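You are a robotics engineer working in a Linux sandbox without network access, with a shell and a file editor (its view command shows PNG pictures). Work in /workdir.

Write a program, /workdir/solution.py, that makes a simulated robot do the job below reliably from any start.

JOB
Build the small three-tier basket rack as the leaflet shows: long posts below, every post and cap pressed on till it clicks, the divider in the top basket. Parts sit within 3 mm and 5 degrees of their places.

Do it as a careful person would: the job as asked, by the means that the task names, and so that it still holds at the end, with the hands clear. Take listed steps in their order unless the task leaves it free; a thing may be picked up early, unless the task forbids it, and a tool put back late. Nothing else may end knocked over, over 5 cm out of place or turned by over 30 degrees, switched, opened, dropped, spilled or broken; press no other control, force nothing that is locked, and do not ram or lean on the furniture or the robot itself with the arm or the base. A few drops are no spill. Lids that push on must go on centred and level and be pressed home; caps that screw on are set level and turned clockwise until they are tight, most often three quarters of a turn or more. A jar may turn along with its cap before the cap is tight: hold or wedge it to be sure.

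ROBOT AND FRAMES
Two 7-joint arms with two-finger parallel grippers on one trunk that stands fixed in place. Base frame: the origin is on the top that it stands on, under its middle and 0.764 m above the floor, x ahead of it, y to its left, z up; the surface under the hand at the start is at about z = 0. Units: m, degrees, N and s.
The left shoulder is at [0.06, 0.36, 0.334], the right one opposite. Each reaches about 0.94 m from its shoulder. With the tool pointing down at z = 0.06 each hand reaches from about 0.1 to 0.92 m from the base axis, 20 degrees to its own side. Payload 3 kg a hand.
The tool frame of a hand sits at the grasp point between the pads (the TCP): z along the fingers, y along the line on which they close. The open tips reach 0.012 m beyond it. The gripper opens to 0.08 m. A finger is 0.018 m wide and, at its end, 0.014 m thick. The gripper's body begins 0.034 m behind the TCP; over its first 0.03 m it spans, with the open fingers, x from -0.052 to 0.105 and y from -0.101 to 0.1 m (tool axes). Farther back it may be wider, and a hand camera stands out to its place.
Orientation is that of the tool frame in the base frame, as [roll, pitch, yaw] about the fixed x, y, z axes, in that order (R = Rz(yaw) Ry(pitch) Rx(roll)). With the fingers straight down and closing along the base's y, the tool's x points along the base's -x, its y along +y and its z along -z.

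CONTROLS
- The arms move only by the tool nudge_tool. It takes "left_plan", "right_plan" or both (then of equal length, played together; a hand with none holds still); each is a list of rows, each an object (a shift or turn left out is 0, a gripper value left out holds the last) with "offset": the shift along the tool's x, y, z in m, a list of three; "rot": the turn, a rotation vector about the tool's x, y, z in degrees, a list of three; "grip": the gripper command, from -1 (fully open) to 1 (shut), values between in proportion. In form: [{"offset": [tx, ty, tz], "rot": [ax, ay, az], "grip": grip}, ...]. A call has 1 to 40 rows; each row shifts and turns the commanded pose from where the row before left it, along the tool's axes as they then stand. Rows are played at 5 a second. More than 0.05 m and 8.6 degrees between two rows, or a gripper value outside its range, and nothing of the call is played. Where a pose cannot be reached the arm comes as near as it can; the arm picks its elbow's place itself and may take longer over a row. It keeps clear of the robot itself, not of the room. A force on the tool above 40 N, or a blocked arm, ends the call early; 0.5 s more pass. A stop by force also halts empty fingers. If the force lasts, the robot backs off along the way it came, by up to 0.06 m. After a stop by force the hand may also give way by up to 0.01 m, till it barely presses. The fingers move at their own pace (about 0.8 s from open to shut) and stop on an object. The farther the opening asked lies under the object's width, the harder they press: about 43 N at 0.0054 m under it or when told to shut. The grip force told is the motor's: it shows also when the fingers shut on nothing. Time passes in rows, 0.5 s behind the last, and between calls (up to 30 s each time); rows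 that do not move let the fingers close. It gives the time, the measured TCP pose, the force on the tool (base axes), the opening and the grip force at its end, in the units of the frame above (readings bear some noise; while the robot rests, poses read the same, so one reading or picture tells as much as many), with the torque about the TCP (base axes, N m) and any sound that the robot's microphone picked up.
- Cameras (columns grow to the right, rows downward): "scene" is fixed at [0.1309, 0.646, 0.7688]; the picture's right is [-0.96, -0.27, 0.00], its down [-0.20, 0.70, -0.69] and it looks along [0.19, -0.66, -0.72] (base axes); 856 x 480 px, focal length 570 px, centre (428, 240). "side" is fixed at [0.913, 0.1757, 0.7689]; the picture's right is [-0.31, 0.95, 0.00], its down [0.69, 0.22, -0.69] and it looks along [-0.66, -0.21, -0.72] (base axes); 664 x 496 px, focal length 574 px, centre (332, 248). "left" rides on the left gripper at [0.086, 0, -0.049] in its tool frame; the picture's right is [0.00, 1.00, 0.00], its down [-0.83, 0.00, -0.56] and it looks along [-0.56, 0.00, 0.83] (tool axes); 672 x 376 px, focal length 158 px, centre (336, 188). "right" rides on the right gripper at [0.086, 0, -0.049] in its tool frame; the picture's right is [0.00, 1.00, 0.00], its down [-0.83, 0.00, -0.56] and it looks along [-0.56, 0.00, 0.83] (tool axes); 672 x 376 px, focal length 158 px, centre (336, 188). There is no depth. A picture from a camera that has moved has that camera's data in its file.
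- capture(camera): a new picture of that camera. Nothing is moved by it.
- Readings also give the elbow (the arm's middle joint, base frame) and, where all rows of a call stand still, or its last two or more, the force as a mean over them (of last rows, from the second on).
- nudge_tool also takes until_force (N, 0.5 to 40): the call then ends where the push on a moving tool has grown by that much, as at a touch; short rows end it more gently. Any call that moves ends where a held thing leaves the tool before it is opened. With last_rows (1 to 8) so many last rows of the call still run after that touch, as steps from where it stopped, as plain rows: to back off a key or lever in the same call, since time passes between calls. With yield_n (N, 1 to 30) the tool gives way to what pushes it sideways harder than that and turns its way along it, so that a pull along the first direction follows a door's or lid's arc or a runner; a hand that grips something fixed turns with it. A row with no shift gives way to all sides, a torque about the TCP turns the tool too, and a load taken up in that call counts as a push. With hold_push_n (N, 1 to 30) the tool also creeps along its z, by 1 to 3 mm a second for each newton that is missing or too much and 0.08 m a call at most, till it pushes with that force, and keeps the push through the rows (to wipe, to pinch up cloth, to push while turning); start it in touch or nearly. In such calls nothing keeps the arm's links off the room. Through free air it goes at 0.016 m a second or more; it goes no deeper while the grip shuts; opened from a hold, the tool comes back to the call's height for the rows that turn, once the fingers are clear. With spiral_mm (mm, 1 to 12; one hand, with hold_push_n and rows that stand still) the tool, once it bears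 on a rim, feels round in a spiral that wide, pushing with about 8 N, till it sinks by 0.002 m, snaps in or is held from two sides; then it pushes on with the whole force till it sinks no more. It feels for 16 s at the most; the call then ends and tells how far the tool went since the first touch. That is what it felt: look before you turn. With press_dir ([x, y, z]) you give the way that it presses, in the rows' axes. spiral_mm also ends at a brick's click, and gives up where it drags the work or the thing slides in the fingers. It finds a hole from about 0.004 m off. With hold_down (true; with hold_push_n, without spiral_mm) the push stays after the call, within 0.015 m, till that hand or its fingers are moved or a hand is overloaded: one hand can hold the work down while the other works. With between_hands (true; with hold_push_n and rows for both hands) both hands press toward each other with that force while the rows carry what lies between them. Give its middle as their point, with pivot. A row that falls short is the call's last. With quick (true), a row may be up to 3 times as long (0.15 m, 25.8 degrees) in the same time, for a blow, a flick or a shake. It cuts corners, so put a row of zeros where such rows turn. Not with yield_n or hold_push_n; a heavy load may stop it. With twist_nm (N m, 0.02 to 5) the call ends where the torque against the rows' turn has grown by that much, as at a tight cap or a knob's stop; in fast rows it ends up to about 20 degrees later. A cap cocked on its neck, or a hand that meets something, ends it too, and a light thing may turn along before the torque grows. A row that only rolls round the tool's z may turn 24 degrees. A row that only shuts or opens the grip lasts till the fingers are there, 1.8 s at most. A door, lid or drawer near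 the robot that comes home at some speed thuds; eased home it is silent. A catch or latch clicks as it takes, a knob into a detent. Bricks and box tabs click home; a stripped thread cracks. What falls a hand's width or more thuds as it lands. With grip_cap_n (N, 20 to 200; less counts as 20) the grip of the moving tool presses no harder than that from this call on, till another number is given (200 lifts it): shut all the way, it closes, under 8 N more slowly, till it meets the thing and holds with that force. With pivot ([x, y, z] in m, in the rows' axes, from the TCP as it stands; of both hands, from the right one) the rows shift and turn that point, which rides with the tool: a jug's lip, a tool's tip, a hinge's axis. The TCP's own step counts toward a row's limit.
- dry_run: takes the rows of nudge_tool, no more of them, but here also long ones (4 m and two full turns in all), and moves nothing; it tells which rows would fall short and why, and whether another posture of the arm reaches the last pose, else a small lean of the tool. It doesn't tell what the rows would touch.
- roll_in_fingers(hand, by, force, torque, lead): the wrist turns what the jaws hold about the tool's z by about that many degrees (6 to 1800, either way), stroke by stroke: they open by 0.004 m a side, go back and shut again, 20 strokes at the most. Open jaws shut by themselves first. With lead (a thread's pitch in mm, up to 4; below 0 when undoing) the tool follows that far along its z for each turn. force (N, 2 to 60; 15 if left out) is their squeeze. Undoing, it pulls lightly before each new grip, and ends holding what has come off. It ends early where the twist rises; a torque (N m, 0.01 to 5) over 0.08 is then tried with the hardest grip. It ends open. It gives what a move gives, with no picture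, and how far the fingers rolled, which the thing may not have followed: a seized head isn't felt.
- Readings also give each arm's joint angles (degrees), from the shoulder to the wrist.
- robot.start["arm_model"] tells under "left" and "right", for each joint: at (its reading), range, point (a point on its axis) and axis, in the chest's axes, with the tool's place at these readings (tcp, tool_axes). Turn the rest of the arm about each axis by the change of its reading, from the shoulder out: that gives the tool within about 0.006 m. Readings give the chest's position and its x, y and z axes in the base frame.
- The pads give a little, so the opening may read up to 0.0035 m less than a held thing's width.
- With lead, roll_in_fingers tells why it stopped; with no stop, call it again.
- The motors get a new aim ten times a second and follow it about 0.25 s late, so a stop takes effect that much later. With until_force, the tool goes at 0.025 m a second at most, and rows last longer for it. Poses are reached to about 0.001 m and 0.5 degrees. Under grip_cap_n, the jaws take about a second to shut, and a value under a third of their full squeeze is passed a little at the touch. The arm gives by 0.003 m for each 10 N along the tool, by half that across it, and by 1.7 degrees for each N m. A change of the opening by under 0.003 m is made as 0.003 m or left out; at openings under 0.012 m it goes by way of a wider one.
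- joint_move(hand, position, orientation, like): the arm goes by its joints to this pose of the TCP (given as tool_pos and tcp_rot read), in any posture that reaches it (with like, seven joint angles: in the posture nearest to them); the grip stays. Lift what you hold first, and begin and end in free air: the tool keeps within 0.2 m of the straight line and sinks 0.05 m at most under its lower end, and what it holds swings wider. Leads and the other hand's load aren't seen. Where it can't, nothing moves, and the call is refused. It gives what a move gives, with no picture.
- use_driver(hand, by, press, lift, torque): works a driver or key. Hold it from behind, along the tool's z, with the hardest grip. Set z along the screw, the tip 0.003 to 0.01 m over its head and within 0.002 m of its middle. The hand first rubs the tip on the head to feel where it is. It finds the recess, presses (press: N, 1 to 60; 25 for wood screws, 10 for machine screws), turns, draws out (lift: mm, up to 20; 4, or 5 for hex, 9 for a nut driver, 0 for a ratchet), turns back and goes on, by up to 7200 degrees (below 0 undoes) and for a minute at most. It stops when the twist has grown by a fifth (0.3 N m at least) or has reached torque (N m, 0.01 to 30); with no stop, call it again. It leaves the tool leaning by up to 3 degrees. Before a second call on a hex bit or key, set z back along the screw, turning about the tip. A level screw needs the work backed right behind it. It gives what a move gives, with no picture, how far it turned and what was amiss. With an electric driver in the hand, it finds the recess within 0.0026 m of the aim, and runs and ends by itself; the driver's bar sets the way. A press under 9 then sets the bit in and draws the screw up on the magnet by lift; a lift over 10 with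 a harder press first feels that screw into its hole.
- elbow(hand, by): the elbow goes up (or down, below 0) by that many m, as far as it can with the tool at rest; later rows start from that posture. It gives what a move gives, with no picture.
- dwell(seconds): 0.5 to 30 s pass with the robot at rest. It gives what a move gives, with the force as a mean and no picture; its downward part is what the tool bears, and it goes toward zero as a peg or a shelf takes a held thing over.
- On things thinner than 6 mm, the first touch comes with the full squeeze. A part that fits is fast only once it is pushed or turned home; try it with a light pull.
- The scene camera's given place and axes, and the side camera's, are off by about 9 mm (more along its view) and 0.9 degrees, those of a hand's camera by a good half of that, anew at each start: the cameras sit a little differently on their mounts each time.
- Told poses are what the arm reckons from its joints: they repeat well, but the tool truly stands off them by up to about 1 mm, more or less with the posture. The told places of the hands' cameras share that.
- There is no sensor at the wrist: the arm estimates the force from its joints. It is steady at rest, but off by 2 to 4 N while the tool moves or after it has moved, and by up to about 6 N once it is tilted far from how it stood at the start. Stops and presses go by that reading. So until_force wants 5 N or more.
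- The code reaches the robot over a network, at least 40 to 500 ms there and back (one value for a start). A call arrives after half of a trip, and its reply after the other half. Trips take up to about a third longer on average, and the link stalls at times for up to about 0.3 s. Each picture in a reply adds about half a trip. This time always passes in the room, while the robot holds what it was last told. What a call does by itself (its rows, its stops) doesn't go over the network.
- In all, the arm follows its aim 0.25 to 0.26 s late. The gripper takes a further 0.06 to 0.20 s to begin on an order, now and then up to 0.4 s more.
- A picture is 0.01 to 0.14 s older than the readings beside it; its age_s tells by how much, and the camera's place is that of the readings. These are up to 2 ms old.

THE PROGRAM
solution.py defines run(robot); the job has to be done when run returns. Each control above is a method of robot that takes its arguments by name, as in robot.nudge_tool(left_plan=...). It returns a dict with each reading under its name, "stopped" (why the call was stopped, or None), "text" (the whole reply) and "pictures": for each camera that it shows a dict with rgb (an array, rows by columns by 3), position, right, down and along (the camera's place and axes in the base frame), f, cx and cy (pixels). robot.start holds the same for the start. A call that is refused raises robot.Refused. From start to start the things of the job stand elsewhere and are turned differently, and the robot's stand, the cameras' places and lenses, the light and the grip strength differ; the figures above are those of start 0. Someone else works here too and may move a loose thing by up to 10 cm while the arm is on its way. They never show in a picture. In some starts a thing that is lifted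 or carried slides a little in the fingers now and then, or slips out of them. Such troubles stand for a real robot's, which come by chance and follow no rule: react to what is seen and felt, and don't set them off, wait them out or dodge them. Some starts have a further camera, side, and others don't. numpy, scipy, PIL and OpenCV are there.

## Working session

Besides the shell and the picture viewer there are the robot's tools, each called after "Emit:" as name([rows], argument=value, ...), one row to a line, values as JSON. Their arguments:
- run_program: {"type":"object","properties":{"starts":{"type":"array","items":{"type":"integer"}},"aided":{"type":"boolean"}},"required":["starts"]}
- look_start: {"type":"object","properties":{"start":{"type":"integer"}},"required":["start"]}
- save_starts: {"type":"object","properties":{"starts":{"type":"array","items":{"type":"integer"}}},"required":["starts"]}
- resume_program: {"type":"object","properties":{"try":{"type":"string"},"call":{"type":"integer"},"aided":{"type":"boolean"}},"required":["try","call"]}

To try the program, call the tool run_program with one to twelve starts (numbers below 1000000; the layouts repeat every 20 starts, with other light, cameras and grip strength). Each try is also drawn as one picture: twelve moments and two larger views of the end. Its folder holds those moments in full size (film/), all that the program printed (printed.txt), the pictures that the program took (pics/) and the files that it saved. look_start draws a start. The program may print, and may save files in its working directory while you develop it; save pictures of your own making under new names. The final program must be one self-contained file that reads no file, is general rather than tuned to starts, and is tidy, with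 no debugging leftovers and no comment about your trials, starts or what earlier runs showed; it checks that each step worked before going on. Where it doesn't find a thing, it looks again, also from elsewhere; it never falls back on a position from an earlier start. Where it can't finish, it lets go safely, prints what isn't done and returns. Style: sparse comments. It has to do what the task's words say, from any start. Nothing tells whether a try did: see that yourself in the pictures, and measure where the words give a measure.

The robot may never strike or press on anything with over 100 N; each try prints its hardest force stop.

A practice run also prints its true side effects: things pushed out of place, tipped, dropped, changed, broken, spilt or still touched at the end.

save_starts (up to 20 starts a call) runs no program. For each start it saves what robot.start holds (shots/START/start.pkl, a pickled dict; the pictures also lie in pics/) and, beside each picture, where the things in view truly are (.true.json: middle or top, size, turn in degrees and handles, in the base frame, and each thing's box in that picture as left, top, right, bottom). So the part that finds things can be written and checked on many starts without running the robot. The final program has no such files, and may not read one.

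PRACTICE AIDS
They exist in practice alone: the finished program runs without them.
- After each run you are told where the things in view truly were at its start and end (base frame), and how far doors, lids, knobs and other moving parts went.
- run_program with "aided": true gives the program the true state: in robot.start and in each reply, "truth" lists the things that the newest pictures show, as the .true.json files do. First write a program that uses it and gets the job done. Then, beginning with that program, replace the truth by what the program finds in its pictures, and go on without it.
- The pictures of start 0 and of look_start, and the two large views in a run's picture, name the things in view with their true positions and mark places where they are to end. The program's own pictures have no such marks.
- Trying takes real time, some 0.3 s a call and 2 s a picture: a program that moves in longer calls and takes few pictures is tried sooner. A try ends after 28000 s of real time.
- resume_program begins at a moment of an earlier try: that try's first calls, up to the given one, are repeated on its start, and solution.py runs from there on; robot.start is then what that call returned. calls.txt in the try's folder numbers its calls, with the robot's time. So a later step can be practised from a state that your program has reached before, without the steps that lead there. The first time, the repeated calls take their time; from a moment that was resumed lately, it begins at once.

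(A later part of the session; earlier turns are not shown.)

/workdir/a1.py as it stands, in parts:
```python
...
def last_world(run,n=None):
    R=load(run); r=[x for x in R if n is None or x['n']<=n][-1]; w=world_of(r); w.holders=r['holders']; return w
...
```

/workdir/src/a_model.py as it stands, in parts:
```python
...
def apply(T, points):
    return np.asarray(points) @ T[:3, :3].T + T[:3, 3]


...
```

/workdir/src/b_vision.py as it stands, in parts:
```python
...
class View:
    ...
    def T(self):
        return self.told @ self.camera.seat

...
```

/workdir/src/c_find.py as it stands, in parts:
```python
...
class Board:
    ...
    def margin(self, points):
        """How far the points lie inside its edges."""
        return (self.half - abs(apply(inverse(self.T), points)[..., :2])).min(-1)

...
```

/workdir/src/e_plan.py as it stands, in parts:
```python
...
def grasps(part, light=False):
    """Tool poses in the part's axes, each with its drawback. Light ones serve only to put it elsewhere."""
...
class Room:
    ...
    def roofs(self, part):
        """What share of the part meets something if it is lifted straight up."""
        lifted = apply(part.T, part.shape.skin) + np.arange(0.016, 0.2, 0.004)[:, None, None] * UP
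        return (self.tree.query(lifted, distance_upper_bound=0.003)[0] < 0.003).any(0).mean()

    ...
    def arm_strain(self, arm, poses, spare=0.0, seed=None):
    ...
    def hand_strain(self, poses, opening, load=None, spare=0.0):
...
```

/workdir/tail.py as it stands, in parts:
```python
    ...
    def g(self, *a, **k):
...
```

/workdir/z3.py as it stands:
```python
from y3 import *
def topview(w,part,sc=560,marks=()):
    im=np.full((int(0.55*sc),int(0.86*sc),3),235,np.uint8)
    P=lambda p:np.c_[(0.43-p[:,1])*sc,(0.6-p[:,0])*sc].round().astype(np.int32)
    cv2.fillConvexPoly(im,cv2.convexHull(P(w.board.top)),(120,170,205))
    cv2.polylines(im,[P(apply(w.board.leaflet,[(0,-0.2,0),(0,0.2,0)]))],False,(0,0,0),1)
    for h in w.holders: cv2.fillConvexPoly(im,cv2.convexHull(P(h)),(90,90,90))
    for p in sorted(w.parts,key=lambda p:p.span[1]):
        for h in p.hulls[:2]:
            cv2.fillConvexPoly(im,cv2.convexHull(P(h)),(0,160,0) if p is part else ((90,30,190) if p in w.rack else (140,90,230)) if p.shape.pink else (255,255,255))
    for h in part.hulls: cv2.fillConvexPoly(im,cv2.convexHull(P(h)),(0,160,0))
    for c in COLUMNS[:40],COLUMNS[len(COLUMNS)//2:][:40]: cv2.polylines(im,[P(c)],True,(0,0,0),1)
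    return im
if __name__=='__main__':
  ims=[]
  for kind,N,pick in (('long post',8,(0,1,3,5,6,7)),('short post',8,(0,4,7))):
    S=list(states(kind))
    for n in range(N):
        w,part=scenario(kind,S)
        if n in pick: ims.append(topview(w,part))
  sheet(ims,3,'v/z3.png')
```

```bash
cd /workdir; cat src/b_vision.py src/c_find.py
```

```text
CAMERA = pose((0.086, 0, -0.049), turn('y', -34.2) @ turn('z', 90))
PALM_EDGE = (0.021, 0, -0.033)
SWELL = 0.5
HOLD_DOUBT = {'long post': (0.5, 0.5, 0.2, 0.3, 1.5, 0.01), 'short post': (0.5, 0.5, 0.2, 0.3, 1.5, 0.01),
              'cap': (0.2, 0.3, 1, 0.3, 1, 0.01), 'basket': (3, 1.5, 2, 3, 3, 1), 'divider': (1, 0.7, 1.5, 0.5, 3, 0.5),
              'sideways': (1, 0.3, 1.5, 0.3, 3, 0.01)}


class Camera:
    """What is learnt about a hand camera: its true seat on the mount, and the board's colour in it."""

    def __init__(self):
        self.seat = np.eye(4)
        self.wood = (0.6, 0.26)


class View:
    def __init__(self, picture, camera, opening):
        u, _, vt = np.linalg.svd(np.array([picture['right'], picture['down'], picture['along']]).T)
        self.told = pose(picture['position'], u @ vt)
        self.tool = self.told @ inverse(CAMERA)
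        self.camera = camera
        self.f, self.centre = picture['f'], np.array([picture['cx'], picture['cy']]) - 0.5
        self.rgb = picture['rgb'].astype(np.float32)
        logs = np.log(cv2.GaussianBlur(self.rgb, (0, 0), 0.6) + 3)
        self.warm, self.red = logs[..., 0] - logs[..., 2], logs[..., 0] - logs[..., 1]
        self.fingers = np.array([box(*b) for b in finger_boxes(opening)]).reshape(2, -1, 3)
        self.grade()

    @property
    def T(self):
        return self.told @ self.camera.seat

    def grade(self):
        """Rates each pixel as basket pink, as white plastic, as wood and as free of the hand."""
        warm, red = self.warm - self.camera.wood[0], self.red - self.camera.wood[1]
        self.pink = np.clip((red - warm / 2 - 0.22) / 0.3, 0, 1)
        self.solid_pink = cv2.morphologyEx(self.pink, cv2.MORPH_CLOSE, np.ones((5, 5)))
        self.white = np.clip((-warm - 0.12) / 0.26, 0, 1) * np.clip(1 - self.pink * 2, 0, 1)
        self.white *= np.clip((self.rgb.mean(2) - 25) / 20, 0, 1) * np.clip((warm + 1.0) / 0.15, 0, 1)
        self.wood = np.exp(-(warm / 0.22) ** 4 - ((red - warm / 2) / 0.1) ** 4)
        self.free = self.uncovered([apply(self.tool, finger) for finger in self.fingers])
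        self.free[int(self.project(apply(self.tool, PALM_EDGE))[0][1]):] = 0

    def uncovered(self, hulls, margin=1):
        mask = np.ones(self.warm.shape, np.float32)
        for hull in hulls:
            pixels, local = self.project(hull)
            pixels = pixels[local[:, 2] > 0.01]
            if len(pixels):
                cv2.fillConvexPoly(mask, cv2.convexHull(pixels.round().astype(np.int32)), 0)
        return cv2.erode(mask, np.ones((3, 3)), iterations=margin)

    def project(self, points):
        local = apply(inverse(self.T), points)
        depth = local[..., 2]
        pixels = local[..., :2] / np.maximum(depth, 1e-3)[..., None] * self.f + self.centre
        return np.where(depth[..., None] > 0.01, pixels, -999.0), local

    @staticmethod
    def read(image, pixels, method=cv2.INTER_LINEAR):
        pixels = np.clip(pixels, -999, 9999).astype(np.float32)
        return cv2.remap(image, pixels[..., 0], pixels[..., 1], method)


def outline(view, part, scene):
    """The part's edges that the view should show: points, tangent-plane normals, weights, crease flags."""
    eye = apply(inverse(part.T), view.T[:3, 3])
    rows = []
    for index, solid in enumerate(part.shape.solids):
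        point, step, first, second = solid.edges.transpose(1, 0, 2)
        a, b = ((point - eye) * first).sum(1), ((point - eye) * second).sum(1)
        normal = unit(first * abs(b)[:, None] + second * abs(a)[:, None])
        rows.append(np.c_[point, step, normal, np.full(len(a), index)][a * b < 0])
    point, step, facing = part.shape.creases.transpose(1, 0, 2)
    shows = (unit(eye - point) * facing).sum(1) > 0.25
    rows.append(np.c_[point, step, unit(np.cross(step, point - eye)), np.full(len(step), -1)][shows])
    rows = np.vstack(rows)
    owner, points, normals = rows[:, 9], apply(part.T, rows[:, :3]), rows[:, 6:9] @ part.T[:3, :3].T
    rays = points - view.T[:3, 3]
    reach = np.linalg.norm(rays, axis=1)
    weights = np.linalg.norm(np.cross(rows[:, 3:6] @ part.T[:3, :3].T, unit(rays)), axis=1) / reach * view.f
    keep = view.read(view.free, view.project(points)[0][None])[0] > 0.9
    beside, middle = rays + normals * (2.0 * reach / view.f)[:, None], part.middle
    for other in [part] + [p for p in scene if p is not part]:
        local = inverse(other.T)
        eye = apply(local, view.T[:3, 3])
        if other is not part and other.contains(middle):
            ways = beside @ local[:3, :3].T
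            crossing = eye[:2] - ways[:, :2] * eye[2] / ways[:, 2:]
            keep &= (eye[2] + ways[:, 2] > 0) | (abs(crossing) < MOUTH[:2]).all(1)
            continue
        for index, solid in enumerate(other.shape.solids):
            test = keep & (owner != index) & ((owner >= 0) | (index > 1)) if other is part else keep
            entry = solid.entry(eye, beside[test] @ local[:3, :3].T)
            blends = (other.shape.pink == part.shape.pink) & (owner[test] >= 0)
            keep[np.flatnonzero(test)[entry < np.where(blends, np.inf, 1.0)]] = False
    return points[keep], normals[keep], np.minimum(weights[keep], 3.0) / 3.0, owner[keep] < 0


class Edges:
    """A part's edges in one view, each with the place where the picture shows it."""

    def __init__(self, view, part, scene, reach):
        self.view, self.part, self.swell = view, part, 0.0
        points, normals, self.expected, crease = outline(view, part, scene)
        self.points, self.outer = apply(inverse(part.T), points), ~crease
        self.normal = unit((normals @ view.T[:3, :3])[:, :2])
        self.found, self.weight = view.project(points)[0], np.zeros(len(points))
        if not len(points):
            return
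        steps = np.arange(-reach - 2, reach + 2.01, 0.5)
        line = self.found[:, None] + self.normal[:, None] * steps[:, None]
        tangent = (self.normal[:, ::-1] * (1, -1))[:, None]
        colour = sum(view.read(view.rgb, line + tangent * k, cv2.INTER_CUBIC) for k in (-0.8, 0, 0.8)) / 3
        match = view.read(view.pink if part.shape.pink else view.white, line)
        inside, outside = match[:, :-8], match[:, 8:]
        # A change of brightness alone may be shading, so it counts for little at an outline.
        own = unit(colour[:, :-8])
        change = colour[:, 6:-2] - colour[:, 2:-6]
        change -= np.where(crease, 0.0, 0.75)[:, None, None] * own * (change * own).sum(2, keepdims=True)
        strength = np.linalg.norm(change, axis=2) * 100 / (colour[:, 4:-4].mean(2) + 30)
        gate = np.clip(inside * 2, 0, 1) * np.clip(0.35 + 1.5 * (inside - outside), 0, 1)
        gate[crease] = np.minimum(inside, outside)[crease]
        peak = (strength[:, 1:-1] >= strength[:, :-2]) & (strength[:, 1:-1] > strength[:, 2:])
        sure = (gate * strength ** 2 / (strength ** 2 + 8.0 ** 2))[:, 1:-1] * peak
        best = (sure * np.exp(-0.5 * (steps[5:-5] / reach) ** 2)).argmax(1)
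        i = np.arange(len(best))
        a, b, c = (strength[i, best + k] for k in range(3))
        offset = steps[best + 5] + np.clip(0.25 * (a - c) / np.minimum(a - 2 * b + c, -1e-6), -0.25, 0.25)
        self.found = self.found + self.normal * offset[:, None]
        self.weight = self.expected * sure[i, best] * np.where(crease, 0.6, 1.0)

    def errors(self):
        """Pixel errors, the edge points, and the errors' gradients by those points."""
        points = apply(self.part.T, self.points)
        pixels, local = self.view.project(points)
        depth = np.maximum(local[:, 2:], 0.01)
        gradient = np.c_[self.normal, -(self.normal * local[:, :2]).sum(1, keepdims=True) / depth] * self.view.f / depth
        return ((pixels - self.found) * self.normal).sum(1), points, gradient @ self.view.T[:3, :3].T


class Body:
    """Parts that move as one in a fit, with the doubt in their pose (mm and degrees, about the given frame)."""

    def __init__(self, parts, doubt, frame=None, shown=None):
        self.parts, self.shown = parts, parts if shown is None else shown
        self.start = self.T = pose(parts[0].middle) if frame is None else frame
        scale = np.r_[np.full(3, 1e-3), np.full(3, np.pi / 180)] * doubt
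        self.stiffness = np.kron(np.eye(2), self.T[:3, :3]).T / scale[:, None]

    def move(self, step):
        moved = displaced(self.T, step)
        for part in self.parts:
            part.T = moved @ inverse(self.T) @ part.T
        self.T = moved


def fit(bodies, views, scene, reaches=(5, 3, 2, 2), cameras=()):
    """Moves the bodies (and reseats the cameras) till their edges lie on those in the views."""
    size = 6 * (len(bodies) + len(cameras))
    seat_stiffness = np.diag(1 / np.array([0.006, 0.006, 0.012, 0.012, 0.012, 0.012]))
    for reach in reaches:
        edges = [(i, Edges(v, p, scene, reach)) for i, b in enumerate(bodies) for p in b.shown for v in views]
        for width in (0.6 * reach, 0.35 * reach, 0.2 * reach):
            H, g = np.zeros((size, size)), np.zeros(size)
            priors = [(b.stiffness, difference(b.T, b.start)) for b in bodies]
            priors += [(seat_stiffness, difference(c.seat, np.eye(4))) for c in cameras]
            for i, (stiffness, strain) in enumerate(priors):
                H[6 * i:6 * i + 6, 6 * i:6 * i + 6] = stiffness.T @ stiffness
                g[6 * i:6 * i + 6] = stiffness.T @ stiffness @ strain
            for i, e in edges:
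                error, points, gradient = e.errors()
                J = np.zeros((len(error), size))
                J[:, 6 * i:6 * i + 6] = np.c_[gradient, np.cross(points - bodies[i].T[:3, 3], gradient)]
                if e.view.camera in cameras:
                    k, axes = 6 * (len(bodies) + cameras.index(e.view.camera)), e.view.told[:3, :3]
                    J[:, k:k + 6] = -np.c_[gradient @ axes, np.cross(points - e.view.T[:3, 3], gradient) @ axes]
                weight = e.weight / (1 + ((error + e.swell * e.outer) / width) ** 2) / (0.22 * reach) ** 2
                # Blur swells an outline by an amount that depends on its background; that is fitted out.
                outer = weight * e.outer
                firmness, pull = outer.sum() + SWELL ** -2, J.T @ outer
                e.swell = -(outer @ error) / firmness
                H += J.T @ (J * weight[:, None]) - np.outer(pull, pull) / firmness
                g += J.T @ (error * weight) + pull * e.swell
            step = -np.linalg.solve(H, g)
            for i, body in enumerate(bodies):
                body.move(step[6 * i:6 * i + 6])
            for i, camera in enumerate(cameras, len(bodies)):
                camera.seat = displaced(camera.seat, step[6 * i:6 * i + 6])


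def support(parts, views, scene):
    """How much of the parts' outline the views confirm, and how much they should show (in 3 px lengths)."""
    seen = expected = 0.0
    for e in (Edges(view, part, scene, 2) for part in parts for view in views):
        good = np.clip(2.2 * e.weight, 0, e.expected) * np.exp(-(e.errors()[0] / 1.1) ** 4)
        seen, expected = seen + good[e.outer].sum(), expected + e.expected[e.outer].sum()
    return seen, expected


def share(parts, views, scene):
    seen, expected = support(parts, views, scene)
    return seen / (expected + 2.0)


def absent(parts, views, scene, least=0.35):
    """Whether the views should show the parts, and do not."""
    seen, expected = support(parts, views, scene)
    return seen < least * (expected - 7)


def slide(view, post):
    """How far along itself a held post is off: its shoulder, in the hand's shadow, ends in a step to light."""
    front = unit(apply(inverse(post.T), view.T[:3, 3]) * (1, 1, 0)) * RADIUS[post.kind]
    shifts = np.arange(-0.012, 0.006, 0.0001)
    heights = (LENGTH[post.kind] - SPIGOT - CHAMFER + shifts)[:, None] * UP
    lines = np.array([turn('z', yaw) @ front + heights for yaw in range(-15, 16, 5)])
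    light = np.log(view.read(view.rgb.mean(2), view.project(apply(post.T, lines))[0], cv2.INTER_CUBIC).mean(0) + 20)
    step = -ndimage.gaussian_filter1d(light, 5, order=1)
    return shifts[step.argmax()] if step.max() > 0.002 else 0.0


def fit_held(view, part, scene):
    """Measures a part in the fingers, where it may have slid or swung."""
    start, best = inverse(view.tool) @ part.T, (-1.0, part.T)
    sideways = not part.shape.pink and start[2, 2] > (-0.8 if part.kind in ROUND else -0.4)
    doubt, handicap, enough = (HOLD_DOUBT['sideways'], 0.04, 0.8) if sideways else (HOLD_DOUBT[part.kind], 0.25, 0.4)
    for swing in (0,) if part.kind in ('cap', 'divider') else (0, -6, 6, -12, 12, -20, 20, -32, 32):
        part.T = view.tool @ pose(rotation=turn('y', swing)) @ start
        for _ in range(2):
            if 'post' in part.kind and not sideways:
                part.T = part.T @ pose(UP * slide(view, part))
            frame = view.tool if abs(start[1, 2]) > 0.9 else upright(view.tool, part.T[:3, 2])
            fit([Body([part], doubt, frame)], [view], scene, (8, 5, 3, 2))
        best = max(best, (share([part], [view], scene) - handicap * bool(swing), part.T), key=lambda b: b[0])
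        if best[0] > enough and not swing:
            break
    part.T = best[1]

CELL = 0.002
GRID = np.stack(np.meshgrid(np.arange(0.08, 0.7, CELL), np.arange(-0.6, 0.6, CELL), [0.0], indexing='ij'), -1)[:, :, 0]
COARSE = GRID[::2, ::2]


def section(views, cells, layers, masks, doubt=0.1):
    """A map of the cells: the mean of the layers over the views that see each, the nearer counting more."""
    total, weights = 0.0, doubt
    for view, layer, mask in zip(views, layers, masks):
        pixels, local = view.project(cells)
        weight = view.read(mask, pixels) * 0.1 / (0.04 + (local ** 2).sum(-1))
        total, weights = total + weight * view.read(layer, pixels), weights + weight
    return (total / weights).astype(np.float32)


def unhidden(views, parts):
    hulls = [hull for part in parts for hull in part.hulls]
    return [view.free * view.uncovered(hulls) for view in views]


def learn_wood(camera, views):
    """Takes the commonest warm colour in front of the robot for the board's."""
    samples = []
    for view in views:
        pixels = view.project(GRID[40:220:2, 100:-100:2] + UP * BOARD_Z)[0]
        warm, red, free = (view.read(image, pixels) for image in (view.warm, view.red, view.free))
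        samples.append(np.c_[warm.ravel(), red.ravel()][((free > 0.9) & (red - warm / 2 < 0.12)).ravel()])
    samples = np.vstack(samples)
    camera.wood = np.median(samples[samples[:, 0] > np.percentile(samples[:, 0], 80) - 0.25], 0).tolist()
    for view in views:
        view.grade()


class Board:
    def __init__(self, views):
        wood = section(views, GRID + UP * BOARD_Z, [v.wood for v in views], [v.free * (1 - v.pink) for v in views])
        wood = ndimage.binary_opening(wood > 0.5)
        labels, count = ndimage.label(ndimage.binary_dilation(wood, iterations=2))
        labels *= wood
        sizes = np.bincount(labels.ravel())[1:]
        if not count or sizes.max() * CELL ** 2 < 0.04:
            raise Trouble('the board is not in sight')
        cells = GRID[labels == sizes.argmax() + 1][:, :2].astype(np.float32)
        middle, size, angle = cv2.minAreaRect(cells)
        quarters = round(angle / 90)
        self.T = pose((*middle, BOARD_Z), turn('z', angle - 90 * quarters))
        self.half = np.roll(size, quarters) / 2
        steps = np.linspace(-1, 1, 15)
        self.top = apply(self.T, [(x * self.half[0], y * self.half[1], 0) for x in steps for y in steps])
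        self.leaflet = self.behind(0.01, 25, 0)

    def margin(self, points):
        """How far the points lie inside its edges."""
        return (self.half - abs(apply(inverse(self.T), points)[..., :2])).min(-1)

    def behind(self, gap, slope, skew):
        """A plane that leans back from beyond the far edge; its x axis points away from the robot."""
        return self.T @ pose((self.half[0] + gap, 0, -BOARD_Z), turn('z', skew) @ turn('y', slope))

    def find_leaflet(self, views, masks):
        """Its plane is the one on which the views agree about the printed pictures."""
        sheet = np.stack(np.meshgrid(0.0, np.arange(-0.2, 0.2, 0.003), np.arange(0.02, 0.24, 0.003)), -1)[:, 0]

        def discord(setting):
            pixels = [v.project(apply(self.behind(*setting), sheet))[0] for v in views]
            seen = np.array([View.read(mask, p) for mask, p in zip(masks, pixels)])
            pink = np.array([View.read(v.pink, p) for v, p in zip(views, pixels)]) * seen
            return 1 - (pink * (pink.sum(0) - pink)).sum() / ((pink ** 2 * (seen.sum(0) - seen)).sum() + 1e-6)

        rough = min(product(np.arange(0.0, 0.08, 0.008), range(15, 41, 5), [0]), key=discord)
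        simplex = rough + np.vstack([np.zeros(3), np.diag([0.006, 3, 2])])
        best = optimize.minimize(discord, rough, method='Nelder-Mead',
                                 options={'initial_simplex': simplex, 'xatol': 0.1, 'fatol': 1e-3})
        if best.fun < 0.3:
            self.leaflet = self.behind(*best.x)

    def ground(self, points):
        """The height of the board or the table under the points."""
        return np.where(self.margin(points) > -0.002, BOARD_Z, 0.0)

    def headroom(self, points):
        """Distances from the ground, and from the leaflet and whatever may stand behind and beside the board."""
        x, y, z = np.moveaxis(apply(inverse(self.T), points), -1, 0)
        clutter = np.maximum(np.minimum(self.half[0] - x, self.half[1] - abs(y)) + 0.045, z - 0.06)
        ends = (self.half[1] + 0.1 - abs(y)) * 0.87 + z * 0.5
        around = np.minimum.reduce([clutter, ends, -apply(inverse(self.leaflet), points)[..., 0]])
        return points[..., 2] - self.ground(points), np.maximum(around, z - 0.36)


def basket_spots(views, z):
    """Poses at which a pink rim seems to lie at height z, the likeliest first."""
    pink = section(views, COARSE + UP * z, [v.solid_pink for v in views], [v.free for v in views])
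    offsets = np.stack(np.meshgrid(*[np.arange(-36, 37) * 2 * CELL] * 2, indexing='ij'), -1)
    yaws, scores = np.arange(0, 180, 3), []
    for yaw in yaws:
        outside = (abs(offsets @ turn('z', yaw)[:2, :2]) - RIM).max(-1)
        rim, around = (outside < 0) & (outside > -0.02), (outside > 0.002) & (outside < 0.018)
        scores.append(cv2.filter2D(pink ** 2, -1, rim / rim.sum() - around / around.sum()))
    best, which, spots = np.max(scores, 0), np.argmax(scores, 0), []
    while best.max() > 0.3 and len(spots) < 6:
        cell = np.unravel_index(best.argmax(), best.shape)
        spots.append(pose(COARSE[cell] + UP * z, turn('z', yaws[which[cell]])))
        best[np.linalg.norm(COARSE - COARSE[cell], axis=-1) < 0.12] = 0
    return spots


def standing(kind, T):
    """A basket that stands level on the board, about at that pose."""
    return Part(kind, pose((*T[:2, 3], BOARD_Z + SHAPES[kind].height), turn('z', heading(T))))


def resting(*parts):
    """A body for parts that lie on a level top: free to slide, and to turn unless that changes nothing."""
    spin = 0.01 if parts[0].kind in ROUND and lean(parts[0].T) < 5 else 5
    return Body(parts, (5, 5, 0.5, 0.01, 0.01, spin))


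def nearest(views, point, count):
    sees = [v for v in views if v.read(v.free, v.project(np.array([[point]]))[0])[0, 0] > 0.9]
    return sorted(sees, key=lambda v: np.linalg.norm(v.T[:3, 3] - point))[:count]


def white_spots(views, board, hidden_by):
    """Round and slim white patches just over the board: (place, heading, slim)."""
    masks = [mask * (1 - v.pink) * cv2.erode(1 - v.uncovered([board.top]), np.ones((7, 7)))
             for v, mask in zip(views, unhidden(views, hidden_by))]
    white = section(views, GRID + UP * (BOARD_Z + 0.008), [v.white for v in views], masks)
    offsets = np.stack(np.meshgrid(*[np.arange(-24, 25) * CELL] * 2, indexing='ij'), -1)

    def contrast(core, around):
        return cv2.filter2D(white, -1, core / core.sum() - around / around.sum())

    radius, yaws = np.linalg.norm(offsets, axis=-1), np.arange(0, 180, 7.5)
    blobs = contrast(radius < 0.007, (radius > 0.012) & (radius < 0.02))[None]
    bars = [abs(offsets @ turn('z', yaw)[:2, :2]).transpose(2, 0, 1) for yaw in yaws]
    bars = np.array([contrast((u < 0.045) & (v < 0.004), (u < 0.045) & (v > 0.011) & (v < 0.018)) for u, v in bars])
    spots = []
    for scores, least, spacing in ((blobs, 0.18, 7), (bars, 0.25, 21)):
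        best = scores.max(0)
        for i, j in zip(*np.nonzero((best == ndimage.maximum_filter(best, spacing)) & (best > least))):
            spots.append((GRID[i, j] + UP * BOARD_Z, yaws[scores[:, i, j].argmax()], scores is bars))
    return spots


def overlap(a, b):
    """Whether two parts would take up much of the same room."""
    gaps = cKDTree(apply(a.T, a.shape.skin)).query(apply(b.T, b.shape.skin))[0]
    return (gaps < 0.005).mean() > 0.3


def adrift(part):
    """A body for a part that may lie in any way."""
    return Body([part], (5, 5, 5, 8, 8, 0.01 if part.kind in ROUND else 8), pose(part.middle, part.T[:3, :3]))


def merit(part, body, views, scene, reaches):
    """Fits the part, and tells by how much the views bear it out; below 0 if they do not."""
    close = nearest(views, part.middle, 8)
    fit([body(part)], close, scene, reaches)
    seen, expected = support([part], close, scene)
    return seen - 0.42 * (expected + 10)


def find_standing(views, board, scene, wanted):
    """Tries each wanted kind upright at each white spot, and keeps what the views bear out best."""
    found, wanted = [], [kind for kind in wanted if kind != 'basket']
    spots = white_spots(views, board, [p for p in scene if not p.shape.pink]) if wanted else []
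    tried = [Part(kind, pose(spot, turn('z', yaw))) for spot, yaw, slim in spots
             for kind in sorted(set(wanted)) if slim == (kind == 'divider')]
    for rating, part in sorted(((merit(p, resting, views, scene, (4, 2)), p) for p in tried), key=lambda r: -r[0]):
        if rating > 0 and part.kind in wanted and not any(overlap(other, part) for other in found):
            found.append(part)
            wanted.remove(part.kind)
    return found


def unexplained(views, board, scene, pink):
    """Rates the space over the board by how well the views bear out a further part of that colour in each cell."""
    if pink:
        layers, masks = [4 * v.solid_pink - 3 for v in views], unhidden(views, scene)
    else:
        backdrop = [board.top] + [hull for p in scene if p.shape.pink for hull in p.hulls]
        layers = [v.white - 3 * v.wood - 0.5 * v.pink for v in views]
        masks = [mask * cv2.erode(1 - v.uncovered(backdrop, 0), np.ones((5, 5)))
                 for v, mask in zip(views, unhidden(views, [p for p in scene if not p.shape.pink]))]
    layers = [cv2.dilate(layer, np.ones((3, 3))) for layer in layers]
    heights = np.arange(0, 0.33, 2 * CELL)
    space = np.stack([section(views, COARSE + UP * z, layers, masks, 2.0) for z in heights], -1)
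    for basket in [p for p in scene if pink and p.shape.pink]:
        space[basket.covers(COARSE)[..., None] & (heights < basket.span[1] - 0.005)] -= 0.5
    return np.where(board.margin(COARSE)[..., None] > -0.08, space, -1)


def likely_poses(kind, space, most_lean):
    """Distinct poses at which the part would fill well rated cells, found by climbing from many random ones."""
    rng, cells = np.random.default_rng(0), np.argwhere(space > 0.7 * max(space.max(), 0.3))
    if not len(cells):
        return []
    middle = Part(kind, np.eye(4)).middle
    probes = rng.permutation(SHAPES[kind].skin)[:80] - middle
    probes -= np.clip(probes, -0.002, 0.002)

    def rate(places, turns):
        points = places[:, None] + probes @ turns.transpose(0, 2, 1) - COARSE[0, 0]
        rating = ndimage.map_coordinates(space, points.transpose(2, 0, 1) / (2 * CELL), order=1, cval=-1).mean(1)
        return rating - (turns[:, 2, 2] < np.cos(np.radians(most_lean)))

    turns = Rotation.from_euler('zyz', rng.random((20000, 3)) * (360, most_lean, 360), degrees=True).as_matrix()
    places = COARSE[0, 0] + rng.choice(cells, len(turns)) * 2 * CELL - (turns @ rng.choice(probes, len(turns))[..., None])[..., 0]
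    rating = rate(places, turns)
    for step in np.geomspace(1, 0.05, 150):
        best = np.argsort(-rating)[:400]
        places, turns, rating = places[best], turns[best], rating[best]
        moved = places + rng.normal(size=places.shape) * 0.008 * step
        turned = Rotation.from_rotvec(rng.normal(size=places.shape) * 0.15 * step).as_matrix() @ turns
        new = rate(moved, turned)
        better = new > rating
        places[better], turns[better], rating[better] = moved[better], turned[better], new[better]
    poses = []
    for i in np.argsort(-rating):
        T = pose(places[i] - turns[i] @ middle, turns[i])
        if rating[i] > 0.03 and len(poses) < 6 and all(apart(kind, T, other) > 0.015 for other in poses):
            poses.append(T)
    return poses


def apart(kind, A, B):
    """How far a part's corners lie from each other in the two poses, its symmetries aside."""
    corners = np.outer([0, LENGTH[kind]], UP) if kind in ROUND else SHAPES[kind].vertices
    return min(np.linalg.norm(apply(A @ pose(rotation=turn('z', yaw)), corners) - apply(B, corners), axis=1).max()
               for yaw in (0, 180))


def find_fallen(views, board, scene, wanted):
    """Finds wanted parts in whatever way they lie."""
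    found, wanted = [], list(wanted)
    for pink in (True, False):
        while kinds := sorted({kind for kind in wanted if (kind == 'basket') == pink}):
            known = scene + found
            space = unexplained(views, board, known, pink)
            tried = [Part(kind, T) for kind in kinds for most_lean in ((12, 30, 60, 100) if pink else [180])
                     for T in likely_poses(kind, space, most_lean)]
            tried += [Part(p.kind, p.T @ pose(UP * (LENGTH[p.kind] - SPIGOT), turn('x', 180)))
                      for p in tried if 'post' in p.kind]
            rated = [(merit(p, adrift, views, known, (8, 8, 5, 3, 2) if pink else (5, 3, 2)), p) for p in tried]
            rated = [(rating, p) for rating, p in rated
                     if rating > 0 and p.span[0] > board.ground(p.middle) - 0.006 and not any(overlap(q, p) for q in known)]
            if not rated:
                break
            found.append(max(rated, key=lambda r: r[0])[1])
            wanted.remove(found[-1].kind)
    return found


def hole(cap, view):
    """How plainly the view shows the hole in a cap's foot; below 0 if it should and does not."""
    if unit(cap.T[:3, 3] - view.T[:3, 3]) @ cap.T[:3, 2] < 0.3:
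        return 0.0
    pixels = view.project(apply(cap.T, [[(0, 0, 0)] + lathe([(0.0075, 0)], sides=8)]))[0]
    light = np.log(view.read(view.rgb, pixels)[0].mean(1) + 10)
    return np.clip(np.median(light[1:]) - light[0], 0, 0.6) - 0.2


def right_way_up(cap, views, scene):
    """A cap looks much the same standing, lying and resting on its dome, so all are tried."""
    ways = [np.eye(3), turn('y', 180)] + [turn('z', yaw) @ turn('y', tilt) for tilt in (90, 135) for yaw in range(0, 360, 45)]
    tried = [Part('cap', pose(cap.middle - axes[:, 2] * LENGTH['cap'] / 2, axes)) for axes in ways]
    others = [p for p in scene if p is not cap]
    ratings = np.array([merit(p, adrift, views, others, (3, 2)) for p in tried])
    ratings += [12 * sum(hole(p, view) for view in views) for p in tried]
    ratings[0] *= 1.1
    cap.T = tried[ratings.argmax()].T


def bed(part, views, scene):
    """Sets a part onto the board, the table or a basket's floor, and squares it if it lies about so."""
    axis = part.T[:3, 2 if part.kind in ROUND else abs(part.T[2, :3]).argmax()]
    square = unit(axis * (1, 1, 0)) if part.kind in ROUND and lean(part.T) > 45 else UP * np.sign(axis[2])
    swing = Rotation.align_vectors([square], [axis])[0].as_matrix()
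    level = Part(part.kind, pose(part.middle, swing) @ pose(-part.middle) @ part.T)
    floors = [BOARD_Z, 0.0] + [p.span[0] + FLOOR for p in scene if p is not part and p.covers(part.middle)]
    for T in (raised(way.T, z - way.span[0]) for way in (level, part) for z in floors):
        if apart(part.kind, T, part.T) < 0.0035:
            part.T = T
            return fit([resting(part)], nearest(views, part.middle, 8), scene, (3, 2))
```

```bash
cd /workdir; cat b1.py a3.py tail.py inj.py inj2.py lg.py sh.sh
```

```text
from a1 import *
def desc(m):
    if not m: return None
    T=m.part.T@m.grasp.T
    return (m.part.kind,m.arm.name,round(m.cost,1),'yaw',round(np.degrees(np.arctan2(-T[0,1],T[1,1]))),'skew',round(abs(m.grasp.T[2,1]),2),'open',m.grasp.opening,None if m.spot is None else (m.spot[:3,3]*1000).round().tolist(),(m.part.middle*1000).round().tolist())
if __name__=='__main__':
  for run,n in (('024_start63',125),('023_start60',None),('023_start63',None),('023_start71',200)):
    w=last_world(run,n); part=[p for p in w.loose if p.fallen and p.kind=='long post'][0]
    t=time.time(); m=w.rescuing_move(part); print(run,desc(m),round(time.time()-t,1))
from a1 import *
class FA(Arm):
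    T=property(lambda s:s.aim); opening=property(lambda s:s.op)
def job_of(w):
    j=Job.__new__(Job); j.world=w; j.helper=j.held=None
    for a in w.arms: a.__class__=FA; a.aim=pose((0.40,0.62*a.side,0.5),pointing(30*a.side)); a.op=0.08
    return j
if __name__=='__main__':
 for run in ('023_start60','023_start63'):
  w=last_world(run); j=job_of(w); part=[p for p in w.loose if p.fallen and p.kind=='long post'][0]
  t=time.time(); m=w.rescuing_move(part); print(run,m.arm.name,m.cost,m.grasp.T[2,3],time.time()-t)
  for giver,side,pitch in product(w.arms,(0,180),(-25,0,30)):
    j=job_of(w)
    p=Part('long post',pose((0.32,0.2*giver.side,0.017),turn('z',90)@turn('y',90)))
    T=pose(apply(p.T,UP*0.031)+UP*0.005,pointing(90+side,pitch)); g=inverse(p.T)@T
    t=time.time()
    try: A=w.meeting(giver,part,g)
    except Trouble as e: print(giver.name,side,pitch,e); continue
    P=A@inverse(g); giver.op=0.015; m=w.taking_over(giver,A,part,P); B=P@m.grasp.T
    giver.aim=raised(T,0.03); j.arm=giver; j.held=part; j.hold=inverse(g); r1=j.route(giver,A,0.015); giver.aim=A
    was=part.T; part.T=P; j.arm,j.helper,j.held=m.arm,giver,None; r2=j.route(m.arm,raised(B,0.06),0.032); m.arm.aim=B; m.arm.op=0.015
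    j.held=part; j.hold=inverse(m.grasp.T); giver.aim=A@pose(UP*-0.08); r3=j.route(giver,pose((0.40,0.62*giver.side,0.5),pointing(30*giver.side)),0.04); part.T=was
    yp=lambda T:(round(np.degrees(np.arctan2(-T[0,1],T[1,1]))),round(np.degrees(np.arctan2(T[2,0],-T[2,2]))))
    print(giver.name,side,pitch,'A',(A[:3,3]*1000).round(),yp(A),giver.solve([A])[0][0].round(),'B',yp(B),round(m.cost,1),'lean',round(lean(P)),[r and len(r) for r in (r1,r2,r3)],f'{time.time()-t:.0f}s')

# ---- development logging (not part of the final program)
import pickle, traceback, time as _time
np.set_printoptions(precision=2, suppress=True, linewidth=200)
_log = []; _views = []; _S = {'n': 0, 'job': None}
def log(*a):
    with open('log.txt', 'a') as f: print(*a, file=f)
def _mm(v): return np.round(np.asarray(v) * 1000, 1)
def _d(A, B):
    d = difference(A, B); return np.r_[d[:3] * 1000, np.degrees(d[3:])].round(1)
_call = Link.call
def call(self, control, **k):
    r = _call(self, control, **k); _S['n'] += 1
    if r['time'] > _S.get('limit', 2000): raise RuntimeError('development time limit')
    h = k.get('hand') or ('left' if 'left_plan' in k else 'right' if 'right_plan' in k or not (_S['job'] and getattr(_S['job'], 'arm', None)) else _S['job'].arm.name)
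    odd = [l for l in r['text'].splitlines() if ':' not in l or not (l.startswith(('left_', 'right_', 'chest', 'time', 'truth', 'things')))]
    odd = [l for l in odd if 'joints allow' not in l]
    log(f"  #{_S['n']} t{r['time']:.0f} {h[0]}{len(k.get(h + '_plan', [])) or control} {_mm(r[h + '_tool_pos'])} F{np.round(r[h + '_ft_force'], 1)} w{r[h + '_gripper_width'] * 1000:.1f}",
        f"u{k['until_force']}" if 'until_force' in k else '', np.round(r[h + '_joint angles']).astype(int) if (len(k.get(h + '_plan', [])) > 8 or control != 'nudge_tool') and 'until_force' not in k else '', ' | '.join(odd)[:200])
    return r
Link.call = call
_look = Arm.look
def look(self):
    b = self.bias.copy(); rob = self.link.robot; cap = rob.capture; got = []
    class P:
        def capture(s, **k): got.append(cap(**k)); return got[0]
    self.link.robot = P()
    try: v = _look(self)
    finally: self.link.robot = rob
    _S['n'] += 1; v.n = _S['n']; v.hand = self.name; v.truth = got[0].get('truth'); v.opening = self.opening; _S['view'] = v
    log(f"  #{_S['n']} look {self.name} bias{_mm(self.bias)}")
    return v
Arm.look = look
def _snap(tag):
    j = _S['job']; v = _S.get('view')
    if v is None or j.world.board is None: return
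    rec = dict(tag=tag, n=v.n, hand=v.hand, opening=v.opening, seat=v.camera.seat.copy(), wood=v.camera.wood, truth=v.truth, told=v.told,
               parts=[(p.kind, p.T.copy(), 'rack' if p in j.world.rack else 'held' if p is j.held else 'loose') for p in j.world.parts],
               extra=[{k: x for k, x in vars(p).items() if k not in ('kind', 'T', 'shape', 'sightings')} for p in j.world.parts],
               arms=[dict({k: x for k, x in vars(a).items() if k not in ('link', 'camera')}, camera=dict(vars(a.camera))) for a in j.world.arms], arm=j.arm and j.arm.name,
               board=dict(vars(j.world.board)), to_do=[(k, list(T)) for k, T in j.world.to_do], hold=j.hold, calls=_S['n'], holders=j.world.holders)
    with open('snaps.pkl', 'ab') as f: pickle.dump(rec, f)
def restore(robot, rec):
    j = Job.__new__(Job); j.link = Link(robot); arms = []; _S['job'] = j; _S['n'] = rec['calls']
    j.link.call('dwell', seconds=0.5)
    for d in rec['arms']:
        a = Arm.__new__(Arm); vars(a).update(d); a.link = j.link; a.camera = Camera(); vars(a.camera).update(d['camera']); arms.append(a)
        if a.aim is None: a.aim = a.T
    w = j.world = World(arms); w.board = Board.__new__(Board); vars(w.board).update(rec['board']); w.to_do = rec['to_do']; w.holders = rec['holders']
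    j.held = j.helper = j.trying = j.spot = None; j.tours = 2; j.side_moves = Counter(); j.errand = False; j.grasped = j.hold = rec['hold']; j.arm = {a.name: a for a in arms}.get(rec['arm'])
    for (k, T, where), extra in zip(rec['parts'], rec['extra']):
        p = Part(k, T); vars(p).update(extra); (w.rack if where == 'rack' else w.loose).append(p)
        if where == 'held': j.held = p
    return j
def _wrap(name, after=None):
    f = getattr(Job, name)
    def g(self, *a, **k):
        _S['job'] = self; t = _time.process_time()
        info = ''
        if a and isinstance(a[0], Move) and a[0].grasp:
            m = a[0]; T = m.part.T @ m.grasp.T
            info = f'{m.part.kind} {_mm(m.part.middle)} {m.arm.name} cost {m.cost:.1f} yaw {np.degrees(np.arctan2(-T[0, 1], T[1, 1])):.0f} pitch {np.degrees(np.arcsin(T[2, 0])):.0f} lean {lean(m.part.T):.0f} open {m.grasp.opening * 1000:.0f}' + (f' spot {_mm(m.spot[:3, 3])} lean {lean(m.spot):.0f}' if m.spot is not None else '')
        if name != 'sight': log(f'{name} {info}')
        hold = self.hold
        try: r = f(self, *a, **k)
        except Trouble as e:
            log(f'TROUBLE in {name}: {e}'); _snap(name + ' trouble'); raise
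        if after: after(self, hold, r)
        _snap(name)
        return r
    setattr(Job, name, g)
_jlook = Job.look
def jlook(j):
    hold = j.hold; v = _jlook(j)
    if j.held: log(f'  sight hold change {_d(j.hold, hold)}'); _snap('sight')
    return v
Job.look = jlook
_track = Job.track_rack
def track(j, views, *a, **k):
    r = _track(j, views, *a, **k); T = j.world.rack[0].T
    log(f'  rack {_mm(T[:3, 3])} {heading(T):.1f} lean {lean(T):.1f} share {r:.2f} views {len(views)}'); return r
Job.track_rack = track
def _mounted(j, *_):
    p = j.world.rack[-1]; log('  mounted', p.kind, 'clicked', p.clicked, f'rack {_mm(j.world.rack[0].T[:3, 3])} {heading(j.world.rack[0].T):.1f}')
_adopt = Job.adopt
def adopt(j, part):
    kind, slots = j.world.to_do[0]
    if kind == part.kind and slots and np.linalg.norm((part.middle - j.world.rack[0].middle)[:2]) < 0.115: log('  note adopt', kind, 'apart', min(round(1000 * apart(kind, j.world.rack[0].T @ T, part.T), 1) for T in slots), _d(part.T, j.world.rack[0].T @ slots[0])[:5])
    return _adopt(j, part)
Job.adopt = adopt
def _lies(j, *_):
    if any(p.sightings or lean(p.T) > 5 for p in j.world.loose): log('  note lies', [(p.kind, _mm(p.middle).round().astype(int).tolist(), round(lean(p.T))) for p in j.world.loose if p.sightings or lean(p.T) > 5])
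def _listed(j, *_):
    log('  parts', [(p.kind, _mm(p.middle).round().astype(int).tolist(), round(lean(p.T))) for p in j.world.loose], 'missing', j.world.missing())
for _n, _a in (('first_survey', None), ('update', None), ('find', _listed), ('take', None), ('put_down', None), ('mount', _mounted), ('let_go', None), ('back_off', None), ('press_pair', None), ('shift', None), ('hand_over', None), ('roll', None), ('survey', _lies), ('recheck', None)):
    if hasattr(Job, _n): _wrap(_n, _a)
_run = run
def run(robot):
    try: experiment(restore(robot, pickle.loads(STATE))) if 'STATE' in globals() else _run(robot)
    except Exception:
        log(traceback.format_exc()); print(traceback.format_exc()[-600:])
    print('cpu', round(_time.process_time()), 'calls', _S['n'])

# ---- development only: let the held part go somewhere on its way
_rng = np.random.default_rng(); _D = {'rows': None}
_call1 = Link.call
def _dropping(self, control, **k):
    j = _S['job']
    key = j and j.arm and f'{j.arm.name}_plan'
    if control != 'nudge_tool' or not j or not j.held or _D['rows'] is None or key not in k or 'until_force' in k or not j.gripped():
        return _call1(self, control, **k)
    rows = k[key]
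    if len(rows) <= _D['rows']:
        _D['rows'] -= len(rows); return _call1(self, control, **k)
    n = _D['rows']; _D['rows'] = None
    rows = [dict(r) for r in rows[:n + 3]]; rows[n]['grip'] = float(1 - (GRIPPED[j.held.kind] + 0.012) / 0.04)
    log(f'  note INJECT {j.held.kind}')
    _call1(self, control, **{key: rows})
    self.reply = dict(_call1(self, control, **{key: [{'grip': 1.0}]}), stopped='the held thing left the tool')
    return self.reply
Link.call = _dropping

# ---- development only: which carries are dropped, and the truth beside the estimates
_N = {'long post': 'long post', 'short post': 'short post', 'post cap': 'cap', 'small basket': 'basket', 'basket divider': 'divider', 'small footed basket': 'footed basket'}
_T = {'last': [], 'count': Counter(), 'dragged': 0}
_look2 = Arm.look
def _look3(self):
    v = _look2(self)
    if v.truth: _T['last'] = v.truth
    return v
Arm.look = _look3
def _true(j, part):
    c = [t for t in _T['last'] if _N.get(t['name']) == part.kind]
    if not c: return ''
    t = min(c, key=lambda t: np.linalg.norm(np.array(t['centre']) - part.middle))
    return f"est {_mm(part.middle)} axis {part.T[:3, 2].round(2)} true {_mm(t['centre'])} " + str({k: v for k, v in t.items() if k not in ('name', 'centre', 'box', 'size', 'foot_top_z', 'handles')})[:150]
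_take2 = Job.take
def _take3(j, move):
    stray = move.part.fallen
    _take2(j, move)
    if stray: log('  note gripped', round(j.arm.opening * 1000, 1), 'as', _d(j.hold, np.eye(4)))
    else:
        key = (move.part.kind, move.spot is not None); _T['count'][key] += 1
        if _T['count'][key] in DROPS.get(key, ()): _D['rows'] = int(_rng.integers(*ROWS[move.part.kind]))
Job.take = _take3
_app = Job.approach
def _app2(j, move):
    try: return _app(j, move)
    finally:
        if move.part.fallen: log('  truth', _true(j, move.part))
Job.approach = _app2
_sv = Job.survey
def _sv2(j, unsure=None):
    try: return _sv(j, unsure)
    finally:
        for p in j.world.loose:
            if p.sightings and p is not j.held: log('  truth', p.kind, _true(j, p))
Job.survey = _sv2
_choose = Job.choose
def _choose2(j):
    w = j.world; t = _time.process_time()
    if STOP(j): raise RuntimeError('development stop')
    m = FORCE(j)
    if m: log('  note FORCED'); return m
    try: return _choose(j)
    finally: log(f'  planned in {_time.process_time() - t:.0f} s')
Job.choose = _choose2
def force_shift(j):
    w = j.world; group = w.rack; basket = [p for p in group if p.shape.pink][-1]
    for shift in sorted(w.slides(group), key=lambda s: -np.linalg.norm(s))[:6]:
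        moved = [Part(p.kind, shifted(p.T, shift)) for p in group if p is not basket]
        after = Room(w.board, [p for p in w.parts if p not in group] + moved, w.holders)
        choices = [g._replace(T=spin @ g.T) for g in grasps(basket) for spin in spins(basket.kind)]
        move = w.sliding_move(w.room(basket), after, basket, choices, shift)
        if move: log('  note shift by', _mm(shift)); return move
# python3 lg.py RUN [all] : compact event log
import sys,re,glob
for d in [f'/workdir/runs/{sys.argv[1]}_start{s}' for s in sys.argv[2:]] or sorted(glob.glob(f'/workdir/runs/{sys.argv[1]}*')):
    print('==',d.split('/')[-1]); out=[]; last=''
    try: L=open(d+'/log.txt').read().splitlines()
    except OSError: continue
    for l in L:
        m=re.match(r'  #(\d+) t(\d+)',l)
        if m:
            last=f'#{m[1]}'
            if 'heard' in l: out.append('*'+l.split('heard:')[1].split('|')[0].strip())
            if 'stopped' in l and 'as much as was asked' not in l: out.append(f'[{last} '+l[l.index('stopped'):][:90]+']')
        elif l.startswith('take'):
            w=l.split(); out.append(f"\n{last} take {l[5:].split('[')[0]}{'L' if 'left' in l else 'R'} c{w[w.index('cost')+1]}")
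        elif l.startswith('  sight'):
            v=[float(x) for x in l.split('[')[1].split(']')[0].split()]; big=max(map(abs,v[:3]))>1.5 or max(map(abs,v[3:]))>2
            out.append('s'+(str(v) if big else ''))
        elif l.startswith('  mounted'):
            out.append('ok')
        elif l.startswith('TROUBLE'): out.append(f'\n{last} '+l)
        elif l.startswith(('shift','roll','hand_over')): out.append('\n'+last+' '+l[:60])
        elif l.startswith(('put_down','press_pair')): out.append(('\n'+last+' ' if l[1]=='r' else '')+l.strip())
        elif l.startswith('  parts'): out.append('upd missing'+l.split('missing')[1])
        elif l.startswith('Traceback') or 'Error' in l: out.append('\n'+l)
        elif l.startswith('  note dry'): out.append('d')
        elif l.startswith('  note'): out.append(l[6:])
    print(' '.join(out)); print('end',[l[:14] for l in L if l.startswith('  #') and ' t' in l][-1:])
show () 
{ 
    awk -v a=$2 -v b=$3 '{ if (match($0,/^  #[0-9]+/)) n=substr($0,4,RLENGTH-3)+0; if (n>=a && n<=b) print }' runs/$1/log.txt | grep -v '#.* look ' | cut -c1-${4:-190}
}
```

```bash
cd /workdir; cat > b5.py <<'EOF'
from b1 import *
from a3 import job_of
w=last_world('025_start77',1100); part=[p for p in w.loose if p.kind=='divider'][0]; print(part.T.round(3), part.fallen, part.span)
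room=w.room(part); print('roofs',room.roofs(part))
gs=grasps(part)
poses=np.array([part.T@g.T for g in gs])
for P in poses[:4]: print(P.round(4))
print(room.hand_strain(poses,gs[0].opening))
for a in w.arms: print(room.arm_strain(a,poses))
print(w.board.margin(apply(part.T,part.shape.vertices)).round(3))
print([ (p.kind,(p.middle*1000).round()) for p in w.parts if p.kind in ('footed basket','divider')])
EOF
python3 b5.py 0; cat a1.py
```

```text
[[-0.23 -0.    0.97  0.44]
 [ 0.97  0.    0.23 -0.3 ]
 [-0.    1.    0.    0.01]
 [ 0.    0.    0.    1.  ]] True (np.float64(0.010581819153916854), np.float64(0.013866938322332469))
roofs 0.0
[[ 0.23 -0.97  0.    0.47]
 [-0.97 -0.23 -0.   -0.33]
 [ 0.   -0.   -1.    0.02]
 [ 0.    0.    0.    1.  ]]
[[ 0.23 -0.97 -0.03  0.47]
 [-0.96 -0.23  0.13 -0.33]
 [-0.14 -0.   -0.99  0.03]
 [ 0.    0.    0.    1.  ]]
[[ 0.23 -0.97  0.03  0.47]
 [-0.96 -0.23 -0.14 -0.33]
 [ 0.14 -0.   -0.99  0.03]
 [ 0.    0.    0.    1.  ]]
[[-0.23  0.97  0.    0.47]
 [ 0.97  0.23 -0.   -0.33]
 [-0.    0.   -1.    0.02]
 [ 0.    0.    0.    1.  ]]
[inf inf inf inf inf inf inf inf inf inf inf inf]
[inf inf inf inf inf inf inf inf inf inf inf inf]
[0.43 0.6  0.24 0.64 1.34 0.65  inf  inf 1.28  inf  inf  inf]
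[0.06 0.06 0.08 0.08 0.02 0.02 0.04 0.04 0.03 0.03 0.03 0.03 0.01 0.01 0.02 0.02]
[('footed basket', array([307., -70.,  44.])), ('divider', array([ 463., -295.,   12.]))]
from z3 import *
def last_world(run,n=None):
    R=load(run); r=[x for x in R if n is None or x['n']<=n][-1]; w=world_of(r); w.holders=r['holders']; return w
if __name__=='__main__':
  ims=[]
  for run,n in (('023_start60',None),('023_start63',None),('023_start71',200)):
    w=last_world(run,n); part=[p for p in w.loose if p.fallen and p.kind=='long post'][0]
    room=w.room(part); print(run,part.middle*1000,part.T[:3,2],'roofs',room.roofs(part))
    A=w.takes(room,part,[g for g in grasps(part) if g.drawback<LYING]); B=w.takes(room,part,grasps(part,True))
    print([(m.arm.name,round(m.cost,1)) for m in A],[(m.arm.name,round(m.cost,1)) for m in B])
    for m in A+B:
        T=part.T@m.grasp.T; h=held_as(part.kind,m.grasp.T)
        print('  ',m.arm.name,'pitch',np.degrees(np.arcsin(T[2,0])).round(),'grasp z',m.grasp.T[2,3].round(3),'rest',lean(rest(part.kind,h)),w.free_spot(m.arm,part,m.grasp.T)[0])
    for group in [[p] for p in w.loose if p.shape.pink]+[w.rack]:
        others=[p for p in w.parts if p not in group and p is not part]; R=Room(w.board,others,w.holders)
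        print(group[0].kind,R.roofs(part),w.reach(R,part,grasps(part,True)).cost,len(w.slides(group)))
    ims.append(topview(w,part,700))
  sheet(ims,2,'v/a1.png')
```

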